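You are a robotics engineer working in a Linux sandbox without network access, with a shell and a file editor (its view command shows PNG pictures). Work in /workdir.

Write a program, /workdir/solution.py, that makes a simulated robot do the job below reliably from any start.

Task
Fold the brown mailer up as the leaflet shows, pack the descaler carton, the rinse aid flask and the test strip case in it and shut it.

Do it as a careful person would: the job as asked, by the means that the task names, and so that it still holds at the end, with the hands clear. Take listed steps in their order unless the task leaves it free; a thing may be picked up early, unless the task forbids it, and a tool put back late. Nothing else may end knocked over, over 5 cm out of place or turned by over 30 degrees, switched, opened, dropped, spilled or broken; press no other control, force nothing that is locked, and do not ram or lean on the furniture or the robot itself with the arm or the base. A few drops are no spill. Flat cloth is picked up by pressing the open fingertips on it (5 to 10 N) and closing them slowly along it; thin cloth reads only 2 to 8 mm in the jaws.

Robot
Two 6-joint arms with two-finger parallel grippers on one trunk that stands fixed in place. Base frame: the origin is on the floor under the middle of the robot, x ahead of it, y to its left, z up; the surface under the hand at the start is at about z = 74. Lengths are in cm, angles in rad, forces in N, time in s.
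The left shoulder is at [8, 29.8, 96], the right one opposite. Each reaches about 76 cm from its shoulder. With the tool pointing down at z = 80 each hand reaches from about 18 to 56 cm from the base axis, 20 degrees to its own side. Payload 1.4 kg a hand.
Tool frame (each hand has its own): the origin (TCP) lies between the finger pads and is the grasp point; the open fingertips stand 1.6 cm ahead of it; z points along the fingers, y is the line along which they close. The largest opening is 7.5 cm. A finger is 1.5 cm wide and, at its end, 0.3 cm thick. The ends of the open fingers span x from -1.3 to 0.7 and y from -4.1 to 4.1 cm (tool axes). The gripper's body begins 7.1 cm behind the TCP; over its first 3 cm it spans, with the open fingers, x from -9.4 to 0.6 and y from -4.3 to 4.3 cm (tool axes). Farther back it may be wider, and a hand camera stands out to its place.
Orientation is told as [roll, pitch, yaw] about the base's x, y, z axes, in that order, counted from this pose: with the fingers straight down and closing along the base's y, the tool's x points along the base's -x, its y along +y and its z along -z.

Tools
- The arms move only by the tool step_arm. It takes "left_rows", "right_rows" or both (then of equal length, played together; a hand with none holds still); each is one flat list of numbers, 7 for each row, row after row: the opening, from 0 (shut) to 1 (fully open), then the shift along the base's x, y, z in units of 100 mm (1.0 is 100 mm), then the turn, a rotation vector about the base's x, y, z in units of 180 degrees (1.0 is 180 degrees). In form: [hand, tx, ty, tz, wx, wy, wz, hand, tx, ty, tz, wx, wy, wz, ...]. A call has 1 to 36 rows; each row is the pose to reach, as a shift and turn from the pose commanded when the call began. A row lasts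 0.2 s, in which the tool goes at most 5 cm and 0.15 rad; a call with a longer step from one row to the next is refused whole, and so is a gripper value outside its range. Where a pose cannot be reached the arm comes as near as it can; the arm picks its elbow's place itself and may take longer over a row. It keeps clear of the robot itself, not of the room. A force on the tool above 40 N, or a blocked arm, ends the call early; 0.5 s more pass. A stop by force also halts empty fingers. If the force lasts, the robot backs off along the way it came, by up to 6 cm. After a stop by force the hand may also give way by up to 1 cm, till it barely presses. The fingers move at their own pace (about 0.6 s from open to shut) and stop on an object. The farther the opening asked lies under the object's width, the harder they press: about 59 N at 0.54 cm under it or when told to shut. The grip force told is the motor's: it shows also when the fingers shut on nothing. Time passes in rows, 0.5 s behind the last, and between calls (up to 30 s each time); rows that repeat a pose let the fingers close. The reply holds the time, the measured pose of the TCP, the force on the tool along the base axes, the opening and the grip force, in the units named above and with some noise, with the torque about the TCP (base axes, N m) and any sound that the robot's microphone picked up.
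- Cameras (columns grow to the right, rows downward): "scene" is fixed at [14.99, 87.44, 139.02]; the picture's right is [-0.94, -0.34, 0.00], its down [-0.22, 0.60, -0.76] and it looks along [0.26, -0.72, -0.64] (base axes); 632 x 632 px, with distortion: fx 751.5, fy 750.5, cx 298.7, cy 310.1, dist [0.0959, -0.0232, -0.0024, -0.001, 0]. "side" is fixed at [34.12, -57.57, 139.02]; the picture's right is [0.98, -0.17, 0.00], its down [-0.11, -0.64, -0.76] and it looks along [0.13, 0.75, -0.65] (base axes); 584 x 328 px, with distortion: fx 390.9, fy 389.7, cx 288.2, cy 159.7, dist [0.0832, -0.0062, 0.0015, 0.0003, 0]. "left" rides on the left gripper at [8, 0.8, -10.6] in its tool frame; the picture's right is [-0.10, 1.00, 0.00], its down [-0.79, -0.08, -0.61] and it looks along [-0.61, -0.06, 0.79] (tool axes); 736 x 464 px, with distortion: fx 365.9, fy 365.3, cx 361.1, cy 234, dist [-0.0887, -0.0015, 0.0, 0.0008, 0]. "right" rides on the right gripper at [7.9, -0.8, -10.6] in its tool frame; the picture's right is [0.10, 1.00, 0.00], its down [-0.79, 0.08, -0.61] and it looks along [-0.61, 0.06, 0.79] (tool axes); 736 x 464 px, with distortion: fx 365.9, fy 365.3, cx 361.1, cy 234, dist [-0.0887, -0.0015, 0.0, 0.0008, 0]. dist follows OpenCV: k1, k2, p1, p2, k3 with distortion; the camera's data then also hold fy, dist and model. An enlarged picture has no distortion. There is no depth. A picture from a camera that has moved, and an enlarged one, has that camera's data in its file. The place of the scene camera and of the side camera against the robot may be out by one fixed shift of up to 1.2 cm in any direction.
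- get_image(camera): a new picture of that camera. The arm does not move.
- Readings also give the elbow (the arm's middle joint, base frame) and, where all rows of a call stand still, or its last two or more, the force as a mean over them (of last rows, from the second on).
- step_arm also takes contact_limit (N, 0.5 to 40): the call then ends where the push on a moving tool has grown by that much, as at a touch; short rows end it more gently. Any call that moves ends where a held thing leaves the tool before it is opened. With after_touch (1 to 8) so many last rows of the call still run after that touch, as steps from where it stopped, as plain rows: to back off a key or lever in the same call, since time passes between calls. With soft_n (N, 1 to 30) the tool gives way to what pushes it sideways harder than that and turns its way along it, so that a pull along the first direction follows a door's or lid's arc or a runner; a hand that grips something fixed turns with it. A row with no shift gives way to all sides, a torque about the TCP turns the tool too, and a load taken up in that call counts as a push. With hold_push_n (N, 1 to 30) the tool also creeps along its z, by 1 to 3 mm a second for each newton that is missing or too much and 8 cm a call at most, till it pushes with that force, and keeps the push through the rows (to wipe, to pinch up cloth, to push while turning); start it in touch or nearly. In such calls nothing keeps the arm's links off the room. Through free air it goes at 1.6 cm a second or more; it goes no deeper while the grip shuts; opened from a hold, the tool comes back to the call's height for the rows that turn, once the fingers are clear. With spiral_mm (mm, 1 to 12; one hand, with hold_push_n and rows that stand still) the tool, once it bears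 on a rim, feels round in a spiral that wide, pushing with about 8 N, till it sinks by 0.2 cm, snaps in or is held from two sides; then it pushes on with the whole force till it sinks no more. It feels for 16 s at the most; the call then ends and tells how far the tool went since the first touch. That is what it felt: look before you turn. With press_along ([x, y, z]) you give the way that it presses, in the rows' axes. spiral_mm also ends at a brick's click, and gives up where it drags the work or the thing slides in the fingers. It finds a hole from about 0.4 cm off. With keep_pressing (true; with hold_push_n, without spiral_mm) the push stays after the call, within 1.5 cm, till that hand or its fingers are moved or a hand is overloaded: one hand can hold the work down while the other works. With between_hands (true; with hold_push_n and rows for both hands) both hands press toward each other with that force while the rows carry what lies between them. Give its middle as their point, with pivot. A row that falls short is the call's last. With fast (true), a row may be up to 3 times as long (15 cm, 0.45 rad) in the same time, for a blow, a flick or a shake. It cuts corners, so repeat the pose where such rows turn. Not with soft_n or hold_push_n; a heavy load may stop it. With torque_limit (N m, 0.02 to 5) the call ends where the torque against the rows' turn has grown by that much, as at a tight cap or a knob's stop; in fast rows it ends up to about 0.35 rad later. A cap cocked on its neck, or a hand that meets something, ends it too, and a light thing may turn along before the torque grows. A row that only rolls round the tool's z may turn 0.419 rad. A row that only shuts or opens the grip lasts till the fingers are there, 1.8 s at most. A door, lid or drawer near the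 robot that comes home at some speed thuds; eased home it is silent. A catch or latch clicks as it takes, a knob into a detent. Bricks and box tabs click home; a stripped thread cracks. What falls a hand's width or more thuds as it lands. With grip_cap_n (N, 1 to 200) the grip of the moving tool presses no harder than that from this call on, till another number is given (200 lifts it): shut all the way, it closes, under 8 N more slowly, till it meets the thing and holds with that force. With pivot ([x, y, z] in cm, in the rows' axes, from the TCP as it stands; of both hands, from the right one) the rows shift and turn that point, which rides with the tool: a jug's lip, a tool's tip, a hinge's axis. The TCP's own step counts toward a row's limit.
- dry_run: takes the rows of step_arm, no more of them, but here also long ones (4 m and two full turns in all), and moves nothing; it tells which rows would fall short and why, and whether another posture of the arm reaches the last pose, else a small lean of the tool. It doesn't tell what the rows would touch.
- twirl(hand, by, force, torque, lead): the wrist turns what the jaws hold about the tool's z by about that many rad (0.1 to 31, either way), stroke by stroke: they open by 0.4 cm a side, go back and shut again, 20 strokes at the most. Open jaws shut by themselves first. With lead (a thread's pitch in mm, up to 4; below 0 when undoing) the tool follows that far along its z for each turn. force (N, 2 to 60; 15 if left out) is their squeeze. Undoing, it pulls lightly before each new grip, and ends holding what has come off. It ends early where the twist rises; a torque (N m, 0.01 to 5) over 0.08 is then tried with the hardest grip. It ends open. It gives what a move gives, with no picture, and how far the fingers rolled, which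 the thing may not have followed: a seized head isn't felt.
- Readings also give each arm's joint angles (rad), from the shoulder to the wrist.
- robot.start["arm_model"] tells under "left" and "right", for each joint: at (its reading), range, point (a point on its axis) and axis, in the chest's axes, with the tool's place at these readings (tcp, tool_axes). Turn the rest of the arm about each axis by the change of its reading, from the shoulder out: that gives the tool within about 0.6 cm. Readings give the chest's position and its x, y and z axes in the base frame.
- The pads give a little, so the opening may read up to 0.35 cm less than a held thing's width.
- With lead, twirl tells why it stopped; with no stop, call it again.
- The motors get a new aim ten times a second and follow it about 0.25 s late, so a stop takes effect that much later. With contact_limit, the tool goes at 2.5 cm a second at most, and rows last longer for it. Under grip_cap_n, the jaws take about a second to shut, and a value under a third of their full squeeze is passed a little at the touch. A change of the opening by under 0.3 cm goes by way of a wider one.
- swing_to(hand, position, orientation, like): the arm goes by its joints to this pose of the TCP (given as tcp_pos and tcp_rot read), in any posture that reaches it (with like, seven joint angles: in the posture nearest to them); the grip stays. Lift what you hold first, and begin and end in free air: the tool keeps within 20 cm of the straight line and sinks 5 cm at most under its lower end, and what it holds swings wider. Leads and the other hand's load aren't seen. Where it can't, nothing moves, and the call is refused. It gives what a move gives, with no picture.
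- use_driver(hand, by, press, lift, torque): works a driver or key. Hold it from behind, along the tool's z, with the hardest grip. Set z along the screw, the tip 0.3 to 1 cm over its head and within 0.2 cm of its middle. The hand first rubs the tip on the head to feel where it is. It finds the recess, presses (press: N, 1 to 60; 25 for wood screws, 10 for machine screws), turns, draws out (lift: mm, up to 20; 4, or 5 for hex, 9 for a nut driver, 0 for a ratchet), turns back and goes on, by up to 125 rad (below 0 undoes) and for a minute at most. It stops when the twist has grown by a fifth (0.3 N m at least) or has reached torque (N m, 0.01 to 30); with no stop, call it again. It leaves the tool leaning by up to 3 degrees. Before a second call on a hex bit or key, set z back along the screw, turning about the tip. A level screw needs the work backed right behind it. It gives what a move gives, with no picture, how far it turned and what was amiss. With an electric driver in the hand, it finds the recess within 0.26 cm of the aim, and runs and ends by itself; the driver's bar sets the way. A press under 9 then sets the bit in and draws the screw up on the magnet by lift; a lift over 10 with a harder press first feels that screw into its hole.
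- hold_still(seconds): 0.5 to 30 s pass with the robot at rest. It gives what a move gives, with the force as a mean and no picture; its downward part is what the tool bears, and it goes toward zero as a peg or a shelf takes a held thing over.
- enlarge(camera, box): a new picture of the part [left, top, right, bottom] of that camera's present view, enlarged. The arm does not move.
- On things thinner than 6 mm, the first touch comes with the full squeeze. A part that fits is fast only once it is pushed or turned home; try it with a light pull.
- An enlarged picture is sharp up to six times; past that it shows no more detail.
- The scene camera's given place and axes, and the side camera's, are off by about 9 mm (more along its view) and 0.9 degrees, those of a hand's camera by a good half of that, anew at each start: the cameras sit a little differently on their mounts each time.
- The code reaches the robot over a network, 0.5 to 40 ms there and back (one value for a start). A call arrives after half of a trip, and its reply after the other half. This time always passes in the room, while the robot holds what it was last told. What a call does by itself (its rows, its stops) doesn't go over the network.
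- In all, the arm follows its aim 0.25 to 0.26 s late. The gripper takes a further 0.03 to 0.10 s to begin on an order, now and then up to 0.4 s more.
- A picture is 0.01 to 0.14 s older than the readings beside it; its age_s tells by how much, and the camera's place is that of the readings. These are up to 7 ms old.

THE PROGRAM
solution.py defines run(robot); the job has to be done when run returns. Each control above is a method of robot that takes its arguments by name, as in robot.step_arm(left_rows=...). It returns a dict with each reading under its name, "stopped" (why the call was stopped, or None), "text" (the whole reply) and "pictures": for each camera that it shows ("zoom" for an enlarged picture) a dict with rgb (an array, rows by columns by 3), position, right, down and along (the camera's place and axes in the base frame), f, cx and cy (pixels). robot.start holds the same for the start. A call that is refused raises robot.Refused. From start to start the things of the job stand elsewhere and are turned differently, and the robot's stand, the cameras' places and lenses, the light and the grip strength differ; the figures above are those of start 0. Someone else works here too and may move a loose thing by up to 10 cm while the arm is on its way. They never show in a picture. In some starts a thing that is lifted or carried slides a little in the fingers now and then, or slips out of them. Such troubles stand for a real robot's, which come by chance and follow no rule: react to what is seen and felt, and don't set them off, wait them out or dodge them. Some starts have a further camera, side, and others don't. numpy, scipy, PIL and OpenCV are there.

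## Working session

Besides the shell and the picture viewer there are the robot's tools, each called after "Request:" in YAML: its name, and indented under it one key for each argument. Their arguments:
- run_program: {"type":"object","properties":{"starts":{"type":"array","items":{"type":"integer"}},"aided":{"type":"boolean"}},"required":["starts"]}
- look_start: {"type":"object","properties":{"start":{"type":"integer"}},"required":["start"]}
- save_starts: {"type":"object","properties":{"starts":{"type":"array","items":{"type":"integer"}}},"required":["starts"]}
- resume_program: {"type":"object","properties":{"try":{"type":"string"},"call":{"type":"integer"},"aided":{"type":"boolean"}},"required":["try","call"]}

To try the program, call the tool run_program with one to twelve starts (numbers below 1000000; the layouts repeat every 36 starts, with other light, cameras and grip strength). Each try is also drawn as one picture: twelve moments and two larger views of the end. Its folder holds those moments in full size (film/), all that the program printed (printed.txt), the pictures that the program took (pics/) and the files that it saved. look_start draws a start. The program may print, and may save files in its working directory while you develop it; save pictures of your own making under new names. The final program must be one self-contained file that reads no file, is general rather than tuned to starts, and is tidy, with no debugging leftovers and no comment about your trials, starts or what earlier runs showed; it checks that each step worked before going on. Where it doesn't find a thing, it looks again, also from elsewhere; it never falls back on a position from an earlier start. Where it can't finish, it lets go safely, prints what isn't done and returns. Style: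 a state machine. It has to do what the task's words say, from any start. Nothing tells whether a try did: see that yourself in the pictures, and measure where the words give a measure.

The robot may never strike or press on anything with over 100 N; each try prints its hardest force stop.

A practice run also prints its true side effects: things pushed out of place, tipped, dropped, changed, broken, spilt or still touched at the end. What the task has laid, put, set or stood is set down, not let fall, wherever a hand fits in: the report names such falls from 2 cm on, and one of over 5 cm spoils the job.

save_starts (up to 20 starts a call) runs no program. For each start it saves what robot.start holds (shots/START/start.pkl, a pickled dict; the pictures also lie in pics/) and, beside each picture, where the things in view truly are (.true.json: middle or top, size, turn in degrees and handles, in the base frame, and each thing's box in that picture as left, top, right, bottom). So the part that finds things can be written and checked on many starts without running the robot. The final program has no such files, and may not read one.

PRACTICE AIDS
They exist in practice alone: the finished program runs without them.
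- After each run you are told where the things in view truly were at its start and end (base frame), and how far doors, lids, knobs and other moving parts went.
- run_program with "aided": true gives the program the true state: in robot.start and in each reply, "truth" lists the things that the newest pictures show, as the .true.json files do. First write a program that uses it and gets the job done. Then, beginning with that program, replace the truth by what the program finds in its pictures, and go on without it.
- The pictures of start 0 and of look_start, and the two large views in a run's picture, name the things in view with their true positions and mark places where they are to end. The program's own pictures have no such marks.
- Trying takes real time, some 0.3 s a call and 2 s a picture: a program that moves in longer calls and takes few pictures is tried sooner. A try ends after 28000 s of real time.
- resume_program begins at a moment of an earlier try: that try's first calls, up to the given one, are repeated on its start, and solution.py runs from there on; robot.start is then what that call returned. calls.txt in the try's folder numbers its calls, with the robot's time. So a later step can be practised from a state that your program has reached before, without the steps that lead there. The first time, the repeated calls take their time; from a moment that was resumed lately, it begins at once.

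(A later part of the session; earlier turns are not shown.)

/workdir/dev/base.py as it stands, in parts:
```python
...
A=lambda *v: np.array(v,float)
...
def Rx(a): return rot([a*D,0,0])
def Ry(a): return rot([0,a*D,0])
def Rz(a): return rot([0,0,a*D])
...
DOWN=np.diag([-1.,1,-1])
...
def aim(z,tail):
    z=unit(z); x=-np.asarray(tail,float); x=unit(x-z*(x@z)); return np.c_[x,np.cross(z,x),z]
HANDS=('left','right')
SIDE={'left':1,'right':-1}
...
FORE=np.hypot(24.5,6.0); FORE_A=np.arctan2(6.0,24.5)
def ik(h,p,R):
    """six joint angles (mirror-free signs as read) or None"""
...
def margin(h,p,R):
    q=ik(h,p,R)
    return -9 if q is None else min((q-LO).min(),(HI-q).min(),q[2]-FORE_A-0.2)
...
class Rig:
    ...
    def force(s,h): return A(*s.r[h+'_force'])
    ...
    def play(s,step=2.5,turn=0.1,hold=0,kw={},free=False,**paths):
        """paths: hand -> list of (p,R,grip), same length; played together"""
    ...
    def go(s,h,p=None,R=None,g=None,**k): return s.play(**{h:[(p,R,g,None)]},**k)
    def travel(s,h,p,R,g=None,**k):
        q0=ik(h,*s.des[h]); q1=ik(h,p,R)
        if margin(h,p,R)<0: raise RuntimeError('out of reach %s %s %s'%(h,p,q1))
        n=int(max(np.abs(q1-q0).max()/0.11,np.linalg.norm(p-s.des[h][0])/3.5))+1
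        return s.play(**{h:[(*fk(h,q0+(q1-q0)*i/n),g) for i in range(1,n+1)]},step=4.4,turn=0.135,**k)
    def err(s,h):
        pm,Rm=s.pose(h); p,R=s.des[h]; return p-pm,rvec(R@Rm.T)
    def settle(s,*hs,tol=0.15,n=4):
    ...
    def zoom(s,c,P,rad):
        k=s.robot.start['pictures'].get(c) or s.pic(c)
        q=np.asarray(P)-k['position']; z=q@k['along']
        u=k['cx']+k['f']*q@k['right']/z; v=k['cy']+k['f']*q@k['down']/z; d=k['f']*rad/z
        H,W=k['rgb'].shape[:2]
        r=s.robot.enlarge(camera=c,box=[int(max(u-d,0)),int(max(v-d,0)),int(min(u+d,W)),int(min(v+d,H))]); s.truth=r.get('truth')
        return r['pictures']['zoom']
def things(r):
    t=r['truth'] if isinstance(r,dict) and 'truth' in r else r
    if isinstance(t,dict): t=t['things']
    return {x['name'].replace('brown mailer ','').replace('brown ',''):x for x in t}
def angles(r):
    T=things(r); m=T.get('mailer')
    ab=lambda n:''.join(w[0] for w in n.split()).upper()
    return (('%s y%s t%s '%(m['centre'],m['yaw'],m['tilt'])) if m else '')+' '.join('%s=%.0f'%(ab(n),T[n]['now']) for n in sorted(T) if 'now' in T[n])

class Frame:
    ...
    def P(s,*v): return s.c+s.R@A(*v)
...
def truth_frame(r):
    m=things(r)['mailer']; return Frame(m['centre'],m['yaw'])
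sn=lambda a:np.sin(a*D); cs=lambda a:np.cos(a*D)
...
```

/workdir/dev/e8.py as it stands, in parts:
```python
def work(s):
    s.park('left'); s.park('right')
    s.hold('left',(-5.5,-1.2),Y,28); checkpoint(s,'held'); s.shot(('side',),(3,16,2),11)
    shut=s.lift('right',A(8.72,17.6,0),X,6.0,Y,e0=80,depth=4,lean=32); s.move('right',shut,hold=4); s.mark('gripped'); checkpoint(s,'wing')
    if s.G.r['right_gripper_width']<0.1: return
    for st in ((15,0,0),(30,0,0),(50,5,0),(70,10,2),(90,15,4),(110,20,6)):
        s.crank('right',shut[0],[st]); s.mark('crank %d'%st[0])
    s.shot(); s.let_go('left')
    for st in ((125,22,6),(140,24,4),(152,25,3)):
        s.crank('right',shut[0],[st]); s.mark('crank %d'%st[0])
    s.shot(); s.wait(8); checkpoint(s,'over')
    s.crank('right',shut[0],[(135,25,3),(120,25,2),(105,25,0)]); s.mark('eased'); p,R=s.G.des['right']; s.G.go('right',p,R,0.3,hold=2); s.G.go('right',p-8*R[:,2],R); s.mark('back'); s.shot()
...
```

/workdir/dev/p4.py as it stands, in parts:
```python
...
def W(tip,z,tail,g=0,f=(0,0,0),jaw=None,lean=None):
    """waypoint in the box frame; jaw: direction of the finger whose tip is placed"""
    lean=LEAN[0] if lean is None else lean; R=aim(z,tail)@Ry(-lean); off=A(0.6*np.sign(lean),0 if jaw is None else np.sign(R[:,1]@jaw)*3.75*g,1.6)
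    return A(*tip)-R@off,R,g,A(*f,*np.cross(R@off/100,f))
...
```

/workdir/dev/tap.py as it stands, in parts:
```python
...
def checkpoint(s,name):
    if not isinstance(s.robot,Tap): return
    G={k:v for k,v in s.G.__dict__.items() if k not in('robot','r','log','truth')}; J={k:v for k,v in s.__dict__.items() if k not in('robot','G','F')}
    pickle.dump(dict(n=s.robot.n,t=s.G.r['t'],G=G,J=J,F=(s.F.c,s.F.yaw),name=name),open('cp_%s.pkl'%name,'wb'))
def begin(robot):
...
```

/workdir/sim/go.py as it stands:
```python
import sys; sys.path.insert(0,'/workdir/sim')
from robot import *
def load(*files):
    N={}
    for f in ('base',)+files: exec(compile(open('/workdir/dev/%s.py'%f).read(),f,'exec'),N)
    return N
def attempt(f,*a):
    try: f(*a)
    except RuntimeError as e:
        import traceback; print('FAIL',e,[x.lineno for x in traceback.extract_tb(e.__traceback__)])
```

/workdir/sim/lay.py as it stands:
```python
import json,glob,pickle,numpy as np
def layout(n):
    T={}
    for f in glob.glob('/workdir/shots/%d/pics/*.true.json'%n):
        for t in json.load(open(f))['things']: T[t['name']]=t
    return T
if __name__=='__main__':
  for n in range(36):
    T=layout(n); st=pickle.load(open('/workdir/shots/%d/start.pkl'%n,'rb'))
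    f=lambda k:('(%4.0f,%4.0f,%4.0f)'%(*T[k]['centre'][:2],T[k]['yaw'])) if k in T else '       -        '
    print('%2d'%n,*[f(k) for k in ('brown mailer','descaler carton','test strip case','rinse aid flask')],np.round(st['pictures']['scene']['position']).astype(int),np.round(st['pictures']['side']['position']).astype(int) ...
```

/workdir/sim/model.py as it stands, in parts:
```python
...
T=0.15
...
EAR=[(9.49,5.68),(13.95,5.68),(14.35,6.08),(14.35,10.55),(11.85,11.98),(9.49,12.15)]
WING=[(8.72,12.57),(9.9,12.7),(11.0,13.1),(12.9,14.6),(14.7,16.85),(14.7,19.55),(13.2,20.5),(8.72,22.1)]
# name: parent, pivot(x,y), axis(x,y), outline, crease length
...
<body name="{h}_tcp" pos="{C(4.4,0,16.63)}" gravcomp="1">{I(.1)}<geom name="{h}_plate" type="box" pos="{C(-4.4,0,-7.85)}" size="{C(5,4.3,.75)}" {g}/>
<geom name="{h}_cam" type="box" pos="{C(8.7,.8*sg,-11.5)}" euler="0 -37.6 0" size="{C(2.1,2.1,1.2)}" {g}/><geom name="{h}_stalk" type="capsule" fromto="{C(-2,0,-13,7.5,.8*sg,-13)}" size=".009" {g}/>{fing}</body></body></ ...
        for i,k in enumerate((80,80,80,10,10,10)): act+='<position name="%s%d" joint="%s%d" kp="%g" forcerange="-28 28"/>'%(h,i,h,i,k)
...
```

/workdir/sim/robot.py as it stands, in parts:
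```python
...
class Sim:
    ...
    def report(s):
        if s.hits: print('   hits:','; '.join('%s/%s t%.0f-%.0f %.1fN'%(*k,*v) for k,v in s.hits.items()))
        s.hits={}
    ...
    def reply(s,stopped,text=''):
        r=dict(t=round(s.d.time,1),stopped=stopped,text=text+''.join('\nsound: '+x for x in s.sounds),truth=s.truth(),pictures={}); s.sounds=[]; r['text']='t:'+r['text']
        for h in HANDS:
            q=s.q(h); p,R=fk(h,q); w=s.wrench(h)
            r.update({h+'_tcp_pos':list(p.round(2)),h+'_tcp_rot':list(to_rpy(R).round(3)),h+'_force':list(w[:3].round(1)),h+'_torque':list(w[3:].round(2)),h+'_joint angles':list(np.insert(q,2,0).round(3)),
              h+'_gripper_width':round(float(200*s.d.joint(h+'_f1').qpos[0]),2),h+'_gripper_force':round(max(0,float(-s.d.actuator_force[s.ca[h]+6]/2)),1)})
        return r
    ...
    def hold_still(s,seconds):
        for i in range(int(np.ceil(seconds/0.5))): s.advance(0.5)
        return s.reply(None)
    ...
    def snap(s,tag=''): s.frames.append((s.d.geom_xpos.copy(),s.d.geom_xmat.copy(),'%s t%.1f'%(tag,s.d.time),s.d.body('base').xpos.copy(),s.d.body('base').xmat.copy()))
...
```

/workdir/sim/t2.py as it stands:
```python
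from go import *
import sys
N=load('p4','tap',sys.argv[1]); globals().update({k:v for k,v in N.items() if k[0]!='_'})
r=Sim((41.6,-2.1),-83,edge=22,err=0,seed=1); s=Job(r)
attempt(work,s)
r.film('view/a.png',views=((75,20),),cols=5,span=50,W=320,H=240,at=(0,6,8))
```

```bash
cd /workdir
sim/run sim/t4.py; cat sim/top.py; cat dev/mont.py; sed -n 1,12p runs/019_start20/calls.txt
```

```text
 0 (41, 18, 122)  | front pry:l- take:-- full:-- | right pry:l- take:-- | left pry:-r take:-r | tuck pry:lr take:--
 1 (30, -1, -74)  | front pry:lr take:-- full:-- | right pry:-r take:-r | left pry:l- take:-- | tuck pry:l- take:--
 2 (37, 19, -73)  | front pry:l- take:-- full:-- | right pry:lr take:-r | left pry:l- take:-- | tuck pry:-- take:--
 3 (36,  4, -19)  | front pry:lr take:-r full:-- | right pry:-- take:-- | left pry:-- take:-- | tuck pry:l- take:l-
 4 (41, -7, -96)  | front pry:lr take:-- full:-- | right pry:-r take:-r | left pry:l- take:l- | tuck pry:-- take:--
 5 (42,-16, -94)  | front pry:-r take:-- full:-- | right pry:-r take:-r | left pry:lr take:l- | tuck pry:-- take:--
 6 (33, 21,-132)  | front pry:l- take:-- full:-- | right pry:-- take:-- | left pry:l- take:-- | tuck pry:-r take:--
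 7 (36,  7, -83)  | front pry:lr take:-- full:-- | right pry:lr take:-r | left pry:l- take:l- | tuck pry:-- take:--
 8 (35, -5, -48)  | front pry:lr take:-- full:-- | right pry:-r take:-- | left pry:l- take:-- | tuck pry:l- take:--
 9 (46,  9,-107)  | front pry:lr take:-- full:-- | right pry:lr take:-r | left pry:l- take:-- | tuck pry:-- take:--
10 (29,  7, -83)  | front pry:lr take:-- full:-- | right pry:lr take:-r | left pry:l- take:-- | tuck pry:l- take:--
11 (43,  7,  98)  | front pry:l- take:-- full:-- | right pry:l- take:l- | left pry:-r take:-r | tuck pry:l- take:--
12 (45, -2, -93)  | front pry:lr take:-- full:-- | right pry:-r take:-r | left pry:l- take:l- | tuck pry:-- take:--
13 (32,  0,-106)  | front pry:lr take:-- full:-- | right pry:-r take:-- | left pry:l- take:l- | tuck pry:-r take:--
14 (55, -9,  56)  | front pry:-r take:-- full:-- | right pry:-- take:-- | left pry:-r take:-r | tuck pry:-r take:--
15 (45,  9, -59)  | front pry:l- take:l- full:-- | right pry:-r take:-- | left pry:l- take:l- | tuck pry:-- take:--
16 (34,  2, -75)  | front pry:lr take:-- full:-- | right pry:-r take:-r | left pry:l- take:-- | tuck pry:-- take:--
17 (52,  5,  60)  | front pry:-r take:-- full:-- | right pry:l- take:-- | left pry:lr take:-r | tuck pry:lr take:--
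18 (42, -5, -97)  | front pry:lr take:-- full:-- | right pry:-r take:-r | left pry:l- take:l- | tuck pry:-- take:--
19 (46, -2, -77)  | front pry:l- take:-- full:-- | right pry:-r take:-r | left pry:l- take:l- | tuck pry:-- take:--
20 (42, -2, -83)  | front pry:lr take:-- full:-- | right pry:-r take:-r | left pry:l- take:l- | tuck pry:-- take:--
21 (37,  2, -85)  | front pry:lr take:-- full:-- | right pry:-r take:-r | left pry:l- take:l- | tuck pry:-- take:--
22 (32, -2,-101)  | front pry:lr take:-- full:-- | right pry:-r take:-- | left pry:l- take:l- | tuck pry:-r take:--
23 (43,  4,-106)  | front pry:lr take:-- full:-- | right pry:lr take:-r | left pry:l- take:l- | tuck pry:-- take:--
24 (38,-11, -14)  | front pry:lr take:-r full:-- | right pry:-r take:-- | left pry:lr take:-- | tuck pry:l- take:l-
25 (33,  2, -92)  | front pry:lr take:-- full:-- | right pry:lr take:-r | left pry:l- take:l- | tuck pry:-- take:--
26 (34,  4, -83)  | front pry:lr take:-- full:-- | right pry:-r take:-r | left pry:l- take:l- | tuck pry:-- take:--
27 (40,  8, -69)  | front pry:l- take:-- full:-- | right pry:-r take:-r | left pry:l- take:l- | tuck pry:-- take:--
28 (38, 10, -92)  | front pry:lr take:-- full:-- | right pry:lr take:-r | left pry:l- take:l- | tuck pry:-- take:--
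29 (46, 17, 161)  | front pry:l- take:l- full:l- | right pry:lr take:-- | left pry:-- take:-- | tuck pry:lr take:-r
30 (28,  9, -96)  | front pry:lr take:-- full:-- | right pry:-r take:-- | left pry:l- take:l- | tuck pry:l- take:--
31 (39,  1,-143)  | front pry:lr take:l- full:-- | right pry:-r take:-- | left pry:l- take:-- | tuck pry:-r take:--
32 (33, 16, -95)  | front pry:lr take:-- full:-- | right pry:lr take:-r | left pry:l- take:l- | tuck pry:-- take:--
33 (35,  0,-141)  | front pry:lr take:-- full:-- | right pry:-r take:-- | left pry:l- take:-- | tuck pry:-r take:--
34 (46,  8,-106)  | front pry:lr take:-- full:-- | right pry:lr take:-r | left pry:l- take:l- | tuck pry:-- take:--
35 (28,  8, -88)  | front pry:l- take:-- full:-- | right pry:lr take:-r | left pry:l- take:l- | tuck pry:l- take:--
from go import *
from mont import mont
N=load(); globals().update({k:v for k,v in N.items() if k[0]!='_'})
import sys
ims=[]
xs=np.arange(95,5,-0.6); ys=np.arange(65,-65,-0.6); P=np.stack([*np.meshgrid(xs,ys,indexing='ij'),np.full((len(xs),len(ys)),74.)],-1)
for n in range(36):
    st=pickle.load(open('shots/%d/start.pkl'%n,'rb')); im=sample(st['pictures']['scene'],P)[...,::-1].copy()
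    if 'side' in st['pictures']:
        b=sample(st['pictures']['side'],P)[...,::-1]; m=im.max(2)==0; im[m]=b[m]
    for x in (20,40,60,80): cv2.line(im,(0,int((95-x)/.6)),(5,int((95-x)/.6)),(0,255,255))
    cv2.putText(im,str(n),(8,13),0,0.45,(0,255,255)); ims.append(im)
mont(ims,6,len(ys),'view/a.png')
import cv2,numpy as np,sys
def mont(files,cols,w,out,rot=False,label=True):
    ims=[]
    for f in files:
        im=cv2.imread(f) if isinstance(f,str) else f
        if rot: im=im[::-1,::-1].copy()
        im=cv2.resize(im,(w,int(im.shape[0]*w/im.shape[1])),interpolation=cv2.INTER_AREA if w<im.shape[1] else cv2.INTER_CUBIC)
        if label and isinstance(f,str): cv2.putText(im,f.split('/')[-1][:-4],(4,16),0,0.5,(0,255,255),1)
        ims.append(im)
    rows=[]
    for r in range(0,len(ims),cols):
        g=ims[r:r+cols]; h=max(i.shape[0] for i in g)
        g=[np.pad(i,((0,h-i.shape[0]),(0,0),(0,0))) for i in g]
        g+=[np.zeros((h,w,3),np.uint8)]*(cols-len(g))
        rows.append(np.hstack(g))
    cv2.imwrite(out,np.vstack(rows))
if __name__=='__main__':
    a=sys.argv[1:]
    rot=a[0]=='-r'
    if rot:a=a[1:]
    mont(a[3:],int(a[0]),int(a[1]),a[2],rot)
1 0.8 s step_arm
2 2.3 s step_arm
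3 3.0 s step_arm
4 4.7 s step_arm
5 7.2 s step_arm
6 9.2 s step_arm
7 11.3 s step_arm
8 11.3 s enlarge
9 14.2 s step_arm
10 15.9 s step_arm
11 17.3 s step_arm
12 18.6 s step_arm
```

```bash
cd /workdir; sim/run dev/mont.py 6 330 view/a.png $(for n in 1 2 4 5 6 9 11 12 14 17 18 21 24 27 29 31 33 35; do echo shots/$n/pics/000_scene.png; done)
```

```text
(no output)
```

View /workdir/view/a.png

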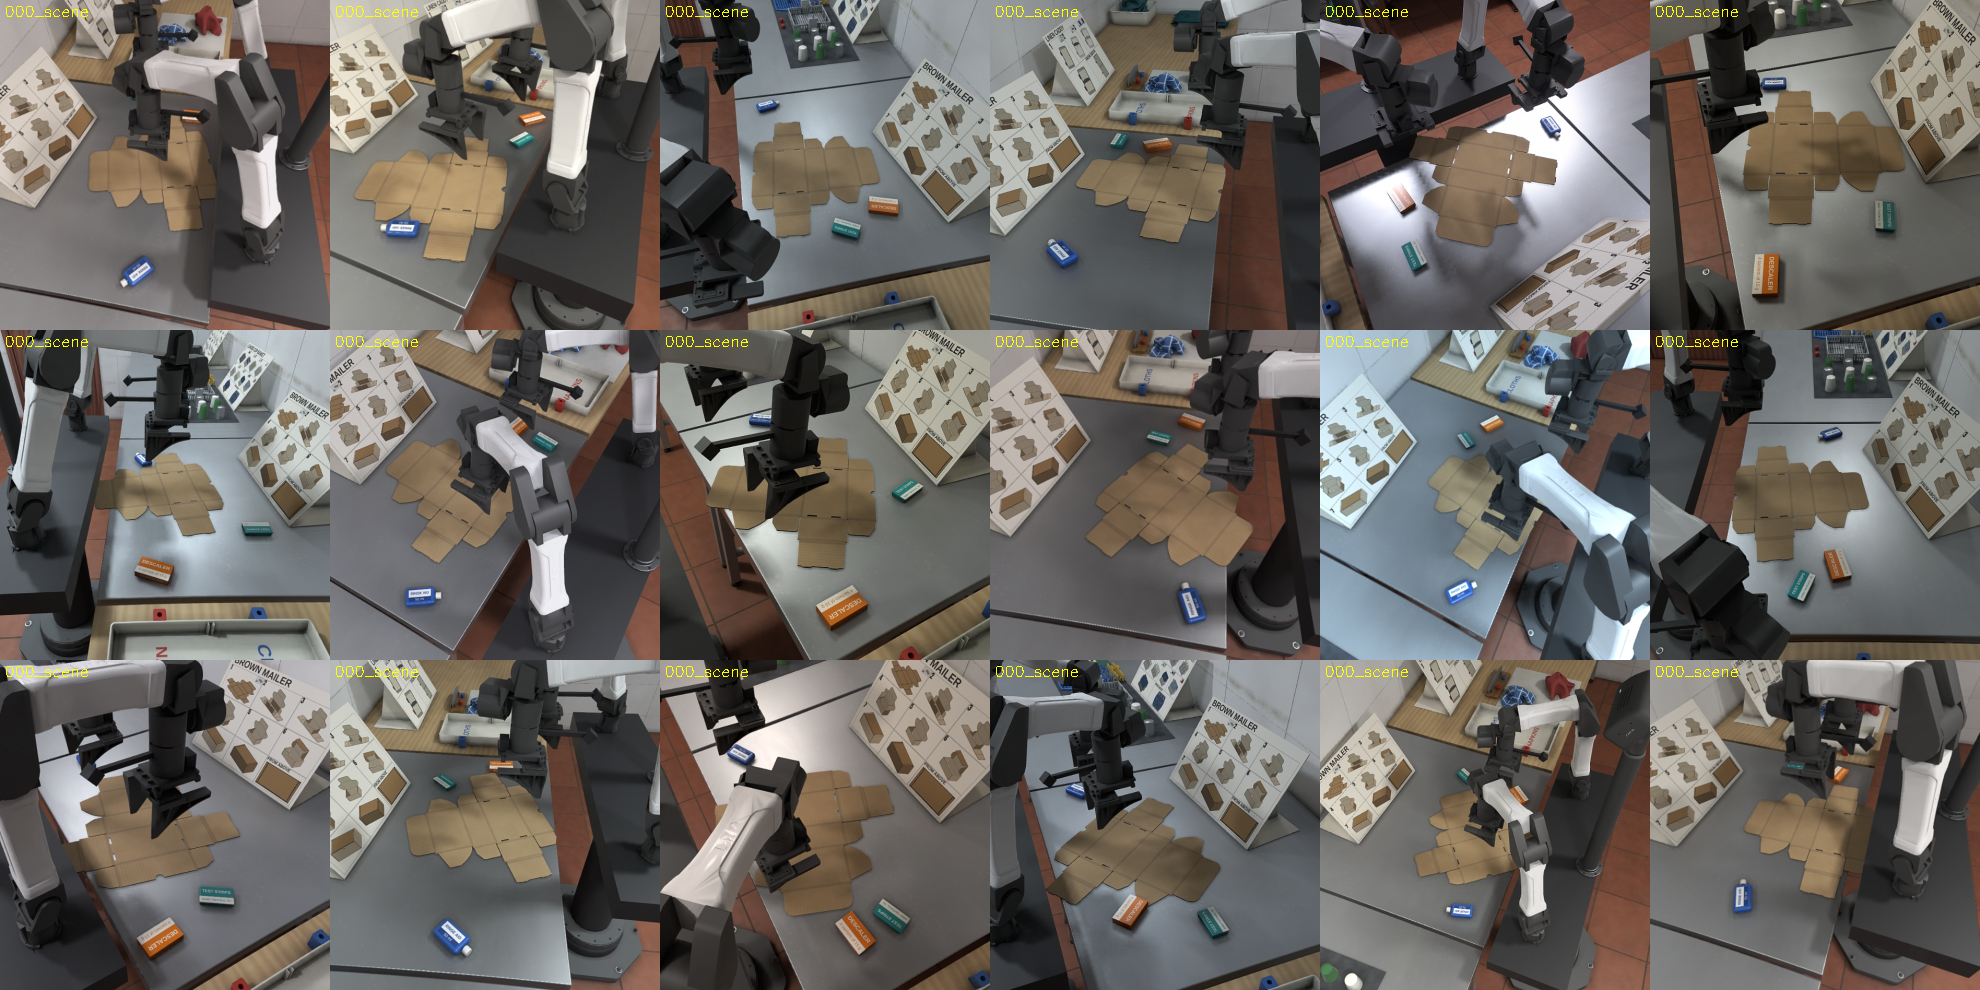

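```bash
cd /workdir; ls runs/019_start20/film runs/016_start20/pics runs/013_start20/pics | tr '\n' ' '; sim/run dev/mont.py 3 560 view/a.png $(ls runs/016_start20/pics/*zoom.png | head -6)
```

```text
runs/016_start20/pics: 000_left.json 000_left.png 000_right.json 000_right.png 000_scene.json 000_scene.png 000_side.json 000_side.png 080_zoom.json 080_zoom.png 081_zoom.json 081_zoom.png 123_zoom.json 123_zoom.png 124_zoom.json 124_zoom.png 134_zoom.json 134_zoom.png 135_zoom.json 135_zoom.png  runs/019_start20/film: 00_0s.png 01_0s.png 02_7s.png 03_7s.png 04_14s.png 05_14s.png 06_20s.png 07_20s.png 08_26s.png 09_26s.png 10_26s.png 11_26s.png ls: cannot access 'runs/013_start20/pics': No such file or directory
```

View /workdir/view/a.png

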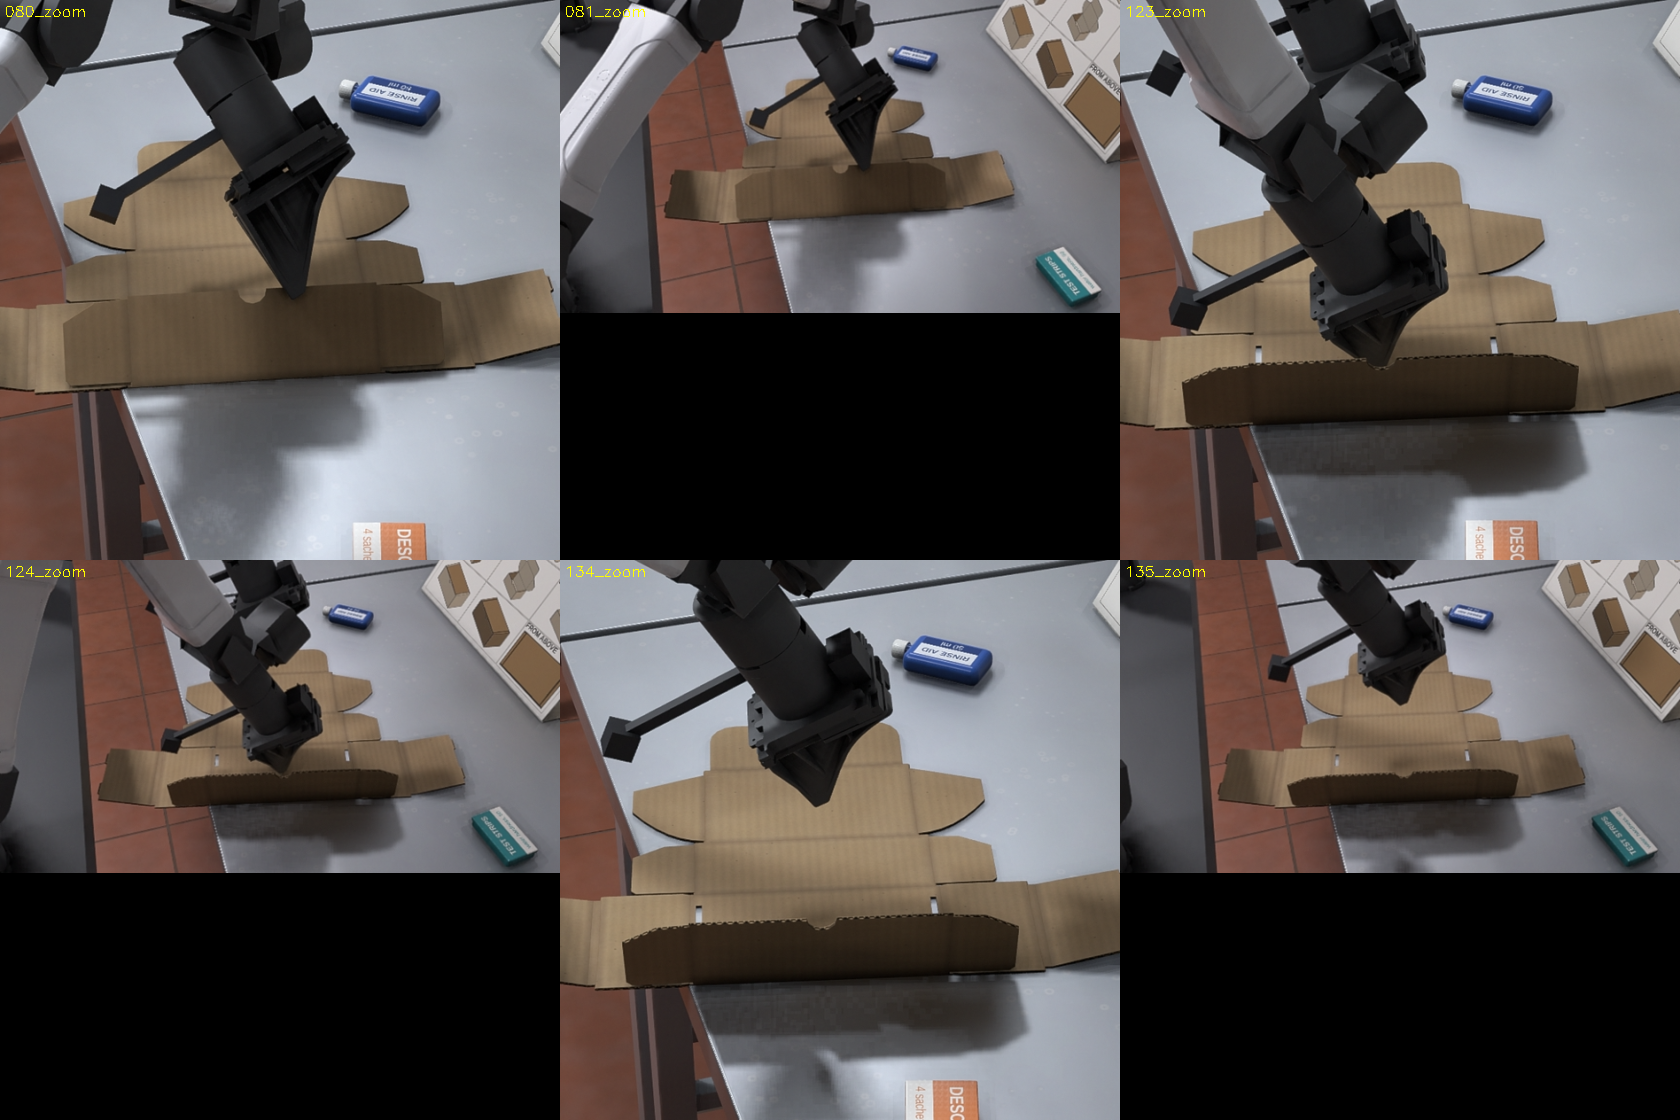

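```bash
cd /workdir; cat > dev/p5.py <<'E'
from itertools import product
X,Y,Z=np.eye(3)
HAND={1:'right',-1:'left'}
OTHER={'left':'right','right':'left'}
def way(o,a): return o*cs(a)+Z*sn(a)
def W(tip,z,tail,g=0,f=(0,0,0),jaw=None,lean=0):
    """waypoint in the box frame; jaw: direction of the finger whose tip is placed"""
    R=aim(z,tail)@Ry(-lean); off=A(0.6*np.clip(lean/8,-1,1),0 if jaw is None else np.sign(R[:,1]@jaw)*3.75*g,1.6)
    return A(*tip)-R@off,R,g,A(*f,*np.cross(R@off/100,f))
def world(F,path): return [(F.c+F.R@p,F.R@R,g,A(*F.R@w[:3],*F.R@w[3:])) for p,R,g,w in path]
def turned(path,about,Q,shift=0): return [(about+Q@(p-about)+shift,Q@R,g,A(*Q@w[:3],*Q@w[3:])) for p,R,g,w in path]
def loaded(w,f,m=(0,0,0)): return w[0],w[1],w[2],A(*f,*m)
def opened(w,g): return w[0],w[1],g,w[3]
def drawn(w,d,g=None): return w[0]-d*w[1][:,2],w[1],w[2] if g is None else g,np.zeros(6)
def raised(w,d,g=None): return w[0]+d*Z,w[1],w[2] if g is None else g,np.zeros(6)
FINGER=np.array([(-0.2,0.2,0.7,0.9),(-1.2,0.3,-1.7,1.8),(-1.4,0.9,-4.6,2.2),(-5,0.7,-5,1.8),(-8,0.3,-6,1.5)])
BODY=np.array([(x,y,-8,2.0) for x in (-1,-7.8) for y in (-2.8,0,2.8)]+[(-4.4,y,-8.8,2.2) for y in (-3.4,3.4)]+[(-4.4,0,z,3.3) for z in (-11.5,-15.5,-19)]+[(1,0,-13,1),(4.5,0,-12.5,1),(8.5,0,-11.3,1.9)])
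def balls(h,p,R,g,q=None):
    q=ik(h,p,R) if q is None else q; a=-SIDE[h]*q[0]; u=A(np.cos(a),np.sin(a),0); d=lambda t:u*np.sin(t)+Z*np.cos(t)
    B=np.vstack([(FINGER+(0,3.75*g,0,0))*(1,k,1,1) for k in (1,-1)]+[BODY]); B[:,:3]=p+B[:,:3]@R.T
    S=A(6,30*SIDE[h],96)+2*u; E=S+26.4*d(q[1]); J=E+FORE*d(q[1]+q[2]-FORE_A); ph=q[1]+q[2]+q[3]-np.pi; Wc=J-7.4*d(ph); n=d(ph+np.pi/2); K=E+6*d(q[1]+q[2]-np.pi/2)
    arm=[(*(Wc+4.5*n),3.8),(*J,4.6)]+[(*(K+(J-K)*t),4.0) for t in (0.05,0.25,0.45,0.65,0.82)]+[(*E,5.0)]+[(*(S+(E-S)*t),4.2) for t in (0.5,0.75)]
    return np.vstack([B,arm])
def gap(B,C): return (np.linalg.norm(B[:,None,:3]-C[None,:,:3],axis=2)-B[:,None,3]-C[None,:,3]).min()
def room(B): return min((np.hypot(np.maximum(B[:-3,0]-15,0),np.maximum(B[:-3,2]-89,0))-B[:-3,3]).min(),(B[10:,2]-B[10:,3]).min()-74)
def ease(h,path):
    """how easily the hand follows a path (above 0: it can), and the room it sweeps"""
    m=1; swept=[]
    for p,R,g,w in path:
        m=min(m,(margin(h,p,R)-0.03)/0.25)
        if m<0: return m-1,None
        swept.append(balls(h,p,R,g)); m=min(m,(room(swept[-1])-0.8)/3)
    return m,np.vstack(swept)
def pry(H,o,L,tail,lean,top=28,N=21):
    a0=max(L+0.7-7.5,-0.5); wide=L+0.7-a0; P=H+o*a0+0.3*Z
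    def w(a,width,up=0,f=0,edge=0):
        p,R,g,F=W(P+up*Z,-way(o,a+90),tail,width/7.5,-f*Z,-o,lean); F[3:]+=np.cross(o*0.07,-edge*Z); return p,R,g,F
    sq=lambda w,by=1.0:opened(w,w[2]-by/7.5)
    return dict(over=[w(-2,wide,6),w(-2,wide,0.9)],press=[w(-2,wide,0,3),w(-2.3,wide,0,N,2)],close=[sq(w(-2.3,L-a0,0,N,2))],
        lift=[sq(w(a,L-a0*cs(a),0,N,-a/20)) for a in np.linspace(0,top,5)[1:]],leave=[w(top,7.5,0,N),w(top,7.5,0.3,2),w(top-4,7.5,2),w(top/2,7.5,6)])
def wedge(H,o,L,tail,lean,t,top,k,a0=10,pre=5.5,rest=88):
    r=L-1.6
    def w(a,r,width,f=(0,0,0),up=0,t=t): return W(H+way(o,a)*r+(0.15+up)*Z+0.15*way(o,a-90)*min(1,a/60),-way(o,90-t),tail,width/7.5,f,o,lean)
    def at(a):
        e=90-t; bite=np.interp(a,(a0,35,70),(L*sn(a0)-0.3,L*sn(a0)-0.3,L-r)); Ft=k*(0.47*a+5)*D/(L/100 if a<e else r/100)
        f=Ft*way(o,a+90)-np.interp(a,(30,70,100,140),(pre,3,2.5,1))*way(o,a); wd=np.interp(a,(20,80),(7.5,3))
        if a<e: return W(H+0.15*Z+way(o,a)*L-bite*way(o,e),-way(o,e),tail,wd/7.5,f,o,lean)
        return w(a,r,wd,f)
    low=0.15 if t>4 else 0.35; first=at(a0)
    return dict(over=[w(0,L+1,7.5,up=6),w(0,L+1,7.5,up=low+0.1)],meet=[raised(first,0),first],lift=[at(a) for a in np.arange(a0+10,91,10)],
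        fold=[at(a) for a in np.linspace(100,top,6)],back=[at(a) for a in np.linspace(top,rest+10,4)[1:]]+[loaded(at(rest),(0,0,0))])
def holder(P,tail,lean,tilt=0,g=1,f=22):
    z=-way(np.cross(tail,Z),90+tilt); w=lambda up,f=0:W(A(*P,0.3+up),z,tail,g,-f*Z,lean=lean)
    return dict(over=[w(11),w(0.8)],press=[w(0,3),w(0,3),w(0,f)],leave=[w(0),w(1.5),w(11)])
def clamp(P,z,tail,lean): return W(P,z,tail,0,lean=lean)
def flat(m): return [w for part in m.values() for w in part]
def ends(m): return [w for part in m.values() for w in (part[0],part[len(part)//2],part[-1])]
FLAP={'front wall':(A(0,-5.39,0),-Y,6.91,0.317),'right lid wing':(A(8.72,18.3,0),X,6.0,0.16),'left lid wing':(A(-8.72,18.3,0),-X,6.0,0.16),
      'right inner wall':(A(17.41,0,0),X,6.89,0.086),'left inner wall':(A(-17.41,0,0),-X,6.89,0.086)}
def ranked(F,options):
    out=[]
    for h,m,cost,tag in options:
        e,B=ease(h,world(F,ends(m)))
        if e>0: out.append((e-cost,h,m,B,tag))
    return sorted(out,key=lambda x:-x[0])
def plan_pry(F,name,hands=HANDS):
    H,o,L,k=FLAP[name]; n=np.cross(Z,o)
    return ranked(F,((h,pry(H+d*n,o,L,sg*n,lean,top),abs(lean)/60+(30-top)/12,(d,sg,lean,top)) for h in hands for d in ((-7,-3.5,3.5,7) if 'front' in name else (0,)) for sg in (1,-1) for lean in (-14,0,12,22,30) for top in (26,30)))
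def plan_wedge(F,name,top,spots,hands=HANDS):
    H,o,L,k=FLAP[name]; n=np.cross(Z,o); best=None
    for h in hands:
        push=ranked(F,((h,wedge(H+d*n,o,L,sg*n,lean,t,top,k),abs(lean)/100+(20-t)/50,(d,sg,lean,t)) for d in ((-7,-3.5,3.5,7) if 'front' in name else (0,)) for sg in (1,-1) for lean in (-15,0,15,28) for t in (0,10,20)))[:14]
        hold=ranked(F,((OTHER[h],holder(P,Rz(a)@X,lean),c,(P,a,lean)) for P,c in spots for a in range(0,360,45) for lean in (-20,0,18,30)))
        for a in push:
            for b in hold:
                sc=min(a[0],b[0])+0.2*(a[0]+b[0])-abs((A(*b[4][0],0)-H)@n-a[4][0])/25
                if best and sc<best[0]: continue
                g=gap(a[3],balls(b[1],*world(F,b[2]['press'])[0][:3])); sc-=max(0,6-g)/5
                if g>3.5 and (not best or sc>best[0]): best=(sc,a,b,g)
    return best
BASE_SPOTS=[((x,y),max(0,y-2)/25) for x in (-7,-3.5,0,3.5,7) for y in (-1,3,9)]
class Job:
    def __init__(s,robot):
        s.G=Rig(robot); s.robot=robot; s.F=truth_frame(s.G.r); s.held={}; s.shots=True; s.sim=type(getattr(robot,'_r',robot)).__name__=='Sim'
    def look(s,h=None):
        if not s.sim and 'mailer' not in things(s.G.r): s.G.zoom('side',s.F.P(0,3,3),16); s.G.r['truth']=s.G.truth
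        s.F=truth_frame(s.G.r)
    def mark(s,tag,h=None):
        r=s.G.r; print('%-9s'%tag,'t%.0f'%r['t'],' '.join(w for w in angles(r).split() if not w.endswith(('=0','=-0'))),*(['| e',s.F.R.T@s.G.err(h)[0],'w',np.round(s.F.R.T@s.G.err(h)[1]/D),'F',np.round(s.F.R.T@s.G.force(h)),'g',r[h+'_gripper_width'],r[h+'_gripper_force']] if h else []))
        if s.sim: s.robot.snap(tag); s.robot.report()
    def shot(s,cams=('side',),at=(0,5,5),rad=22):
        if not s.sim and s.shots:
            for c in cams: s.G.zoom(c,s.F.P(*at),rad)
    def move(s,h,path,**k): return s.G.play(**{h:world(s.F,path)},**k)
    def wait(s,t): s.G.r=s.robot.hold_still(seconds=t)
    def park(s,h):
        p,R=s.G.des[h]; s.G.go(h,A(p[0],p[1],max(p[2],88)),R); s.G.travel(h,A(30,36*SIDE[h],96),DOWN)
    def over(s,h,w,z=87):
        (p,R,g,_),=world(s.F,[w]); s.G.travel(h,A(p[0],p[1],max(p[2],z)),R,g)
    def hold(s,h,m):
        s.over(h,m['over'][0]); s.move(h,m['over'],step=2,hold=1,free=True); s.move(h,m['press'],step=0.4); s.held[h]=m
    def let_go(s,h): s.move(h,s.held.pop(h)['leave'],step=1.5)
    def pry(s,name,hands=HANDS):
        sc,h,m,B,tag=plan_pry(s.F,name,hands)[0]; print('pry',name,h,tag,round(sc,2))
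        s.over(h,m['over'][0]); s.move(h,m['over'],hold=1,free=True); s.G.settle(h); s.move(h,m['press'],step=0.4,hold=1); s.mark('pressed',h)
        s.move(h,m['close'],hold=4,kw=dict(grip_cap_n=13)); s.mark('pinched',h); s.move(h,m['lift'],step=2,turn=0.1,hold=8); s.mark('tilted',h)
        s.move(h,m['leave'],step=1.5,kw=dict(grip_cap_n=200)); s.look(h); s.mark('pried'); return h
    def wedge(s,name,top,spots,hands=HANDS,wait=10):
        sc,a,b,g=plan_wedge(s.F,name,top,spots,hands); print('wedge',name,a[1],a[4],'hold',b[4],'gap %.1f score %.2f'%(g,sc)); h,m=a[1:3]
        s.park(h); s.hold(b[1],b[2]); s.over(h,m['over'][0]); s.move(h,m['over'],hold=1,free=True); s.G.settle(h); s.mark('beside',h)
        s.move(h,m['meet'],step=0.5,hold=1); s.mark('met',h); s.move(h,m['lift'][:3],step=1); s.mark('lifting',h); s.move(h,m['lift'][3:],step=1); s.mark('lifted',h)
        if top>100: s.move(h,m['fold'],step=1); s.mark('folded',h); s.wait(wait); s.mark('held',h); s.move(h,m['back'],step=1.5); s.mark('eased',h)
        return h,m
    def carry(s,h,grip,c,yaw):
        F0=s.F; n=int(max(abs(yaw-F0.yaw)/6,np.linalg.norm(A(*c)-F0.c[:2])/1.5))+2
        Fs=[Frame(F0.c[:2]+(A(*c)-F0.c[:2])*u,F0.yaw+(yaw-F0.yaw)*u) for u in np.linspace(0,1,n)]
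        s.G.play(**{h:[world(F,[raised(grip,0.4)])[0] for F in Fs]+world(Fs[-1],[grip])},turn=0.13,hold=1); s.F=Fs[-1]; s.G.settle(h); s.mark('carried',h)
E
cat > dev/e9.py <<'E'
def front(s):
    s.park('left'); s.park('right'); h=s.pry('front wall'); checkpoint(s,'pried'); s.park(h)
    h,m=s.wedge('front wall',152,BASE_SPOTS); w=m['back'][-1]; s.move(h,[drawn(w,6,0.6)]); s.let_go(OTHER[h]); s.park(OTHER[h]); s.look(); s.mark('front'); s.shot()
    grip=clamp(A(4*(1 if h=='right' else -1),-5.39,4.6),-Z,X*(-1 if h=='right' else 1),0)
    s.over(h,drawn(grip,6,0.6)); s.move(h,[drawn(grip,6,0.6),opened(grip,0.6)],free=True); s.move(h,[grip],hold=4); s.mark('gripped',h)
    s.carry(h,grip,(34,0),-90); s.move(h,[opened(grip,0.4)],hold=2); s.move(h,[drawn(grip,6,0.4)]); s.park(h); s.look(); s.mark('placed'); s.shot(); checkpoint(s,'placed')
def wing(s,k,top=168):
    h=HAND[k]; s.pry(h+' lid wing',(h,))
    h,m=s.wedge(h+' lid wing',top,[((-k*x,y),0) for x in (3,6) for y in (15,17.5)],(h,),6); s.move(h,[drawn(m['back'][-1],6,0.6)]); s.let_go(OTHER[h]); s.park(OTHER[h]); s.park(h); s.look(); s.mark('wing'); s.shot()
def crank(s,h,grip,steps):
    C=A(0,12.3,0.15); path=[]
    for w,l,down in steps:
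        Mw=0.317*(0.47*w+5)*D; Ml=0.29*(0.47*(w-l)+5)*D; top=A(0,5.39,0.15)+6.91*way(Y,w)
        p,=turned([grip],C,Rx(l),top-C); f=(Mw+Ml)/0.069*way(Y,w+90)-down*way(Y,w)
        path.append(loaded(p,f,np.cross((top-p[0])/100,f)-Ml*X))
    s.move(h,path,step=1)
def back(s):
    s.hold('left',holder((-5.5,-0.2),Y,25,g=0.2)); grip=clamp(A(8.72,16.3,2.0),-Z,Y,25)
    s.over('right',drawn(grip,7,0.6)); s.move('right',[drawn(grip,7,0.6),opened(grip,0.6)],free=True); s.G.settle('right'); s.move('right',[grip],hold=4); s.mark('gripped','right'); checkpoint(s,'wing')
    for st in ((15,0,0),(30,0,0),(50,0,0),(70,0,2),(90,0,4)):
        crank(s,'right',grip,[st]); s.mark('crank %d'%st[0],'right')
    s.shot(); checkpoint(s,'crank90')
def work(s):
    front(s); wing(s,1); checkpoint(s,'wing1'); back(s)
def run(robot): work(begin(robot))
E
sed -i "s/'p4'/'p5'/" sim/t2.py; sed -i 's/^EAR=.*/EAR=[(9.49,5.68),(14.2,5.68),(14.62,6.08),(14.62,10.5),(12.1,11.95),(9.49,12.18)]/; s/(14.7,19.55),(13.2,20.5),(8.72,22.1)/(14.72,19.9),(8.72,22.05)/' sim/model.py dev/v1.py; sed -i 's/size="{C(2.1,2.1,1.2)}"/size="{C(1.2,1.2,1.2)}"/' sim/model.py; time sim/run sim/t2.py e9
```

```text
pry front wall left (-7, 1, 12, 30) 0.8
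pressed   t12 [41.6, -2.1, 74.2] y-83 t0 | e [0.34 0.36 0.03] w [ 0. -1.  0.] F [ 3.  2. 25.] g 7.5 0.2
pinched   t14 [41.4, -2.1, 74.2] y-83 t0 | e [0.31 0.61 0.01] w [ 0. -1.  0.] F [-6. -8. 27.] g 6.03 13.0
tilted    t18 [41.4, -2.1, 74.2] y-83 t0 BW=-1 | e [0.33 0.55 0.09] w [ 2. -1. -0.] F [ -7. -10.  22.] g 5.79 0
pried     t20 [41.5, -2.1, 74.2] y-83 t0 FW=7
wedge front wall left (-3.5, 1, 28, 20) hold ((7, 9), 0, -20) gap 6.7 score 0.59
beside    t42 [41.5, -2.1, 74.2] y-83 t0 FW=7 | e [-0.   -0.03 -0.02] w [-0. -0. -0.] F [1. 2. 8.] g 7.5 0
met       t44 [41.6, -2.0, 74.2] y-83 t0 FW=7 | e [0.06 0.08 0.06] w [ 0. -0.  0.] F [ -9. -12.   5.] g 7.51 1.8
lifting   t45 [41.8, -1.9, 74.2] y-84 t0 FW=34 | e [0.24 0.21 0.22] w [ 1. -1.  0.] F [-1. -6. -6.] g 6.01 1.9
lifted    t47 [42.4, -1.8, 74.2] y-85 t0 FW=79 | e [ 0.01 -0.02  0.04] w [-0. -0. -0.] F [ -8. -13.   5.] g 3.01 1.9
folded    t48 [42.4, -1.8, 74.2] y-85 t0 FW=137 LFE=-12 RFE=-12 | e [-0.14 -0.05 -0.9 ] w [-0.  0. -0.] F [-10. -14.  17.] g 3.0 0.3
held      t58 [42.6, -1.7, 74.2] y-85 t0 FW=134 LFE=-8 RFE=-8 | e [-0.57  0.79 -0.2 ] w [2. 1. 2.] F [ -7. -11.  14.] g 3.01 1.6
eased     t60 [42.7, -1.6, 74.2] y-86 t0 FW=78 LFE=-2 RFE=-2 | e [ 0.09 -0.25 -0.08] w [-1. -0. -0.] F [ 8.  8. -3.] g 3.0 0
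front     t70 [42.7, -1.6, 74.2] y-86 t0 FW=78 LFE=-2 RFE=-2
gripped   t75 [43.0, -1.5, 74.2] y-86 t0 FW=89 LFE=-2 RFE=-2 | e [ 0.05 -0.25  0.09] w [-1. -0. -0.] F [1. 1. 4.] g 0.26 35.6
carried   t78 [34.0, 0.0, 74.3] y-90 t2 BW=2 FW=88 LFE=-2 RFE=-2 | e [ 0.08  0.05 -0.03] w [ 0. -0. -0.] F [ 6.  4. -3.] g 0.27 37.8
placed    t86 [34.4, 0.0, 74.2] y-90 t0 FW=78 LFE=-2 RFE=-2
pry right lid wing right (0, 1, 22, 30) 0.53
pressed   t93 [34.4, 0.0, 74.2] y-90 t0 FW=78 LFE=-2 RFE=-2 | e [-0.16  0.38  0.01] w [1. 0. 0.] F [-2.  6. 25.] g 7.2 0
pinched   t94 [34.4, -0.0, 74.2] y-90 t0 FW=78 LFE=-2 RFE=-2 | e [-0.26  0.36  0.03] w [ 1.  0. -0.] F [  6. -12.  25.] g 5.92 13.0
  !! 96.4 force stop
tilted    t96 [34.4, -0.0, 74.2] y-90 t0 FW=78 LFE=-2 RFE=-2 RLW=32 | e [0. 0. 0.] w [0. 0. 0.] F [-4.  5.  1.] g 5.44 1.8
pried     t100 [34.4, -0.0, 74.2] y-90 t0 FW=78 LFE=-2 RFE=-2 RLW=16Traceback (most recent call last):
  File "/workdir/sim/t2.py", line 5, in <module>
    attempt(work,s)
    ~~~~~~~^^^^^^^^
  File "/workdir/sim/go.py", line 8, in attempt
    try: f(*a)
         ~^^^^
  File "e9", line 24, in work
  File "e9", line 9, in wing
  File "p5", line 109, in wedge
TypeError: cannot unpack non-iterable NoneType object

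real	0m16.736s
user	0m16.455s
sys	0m0.132s
```

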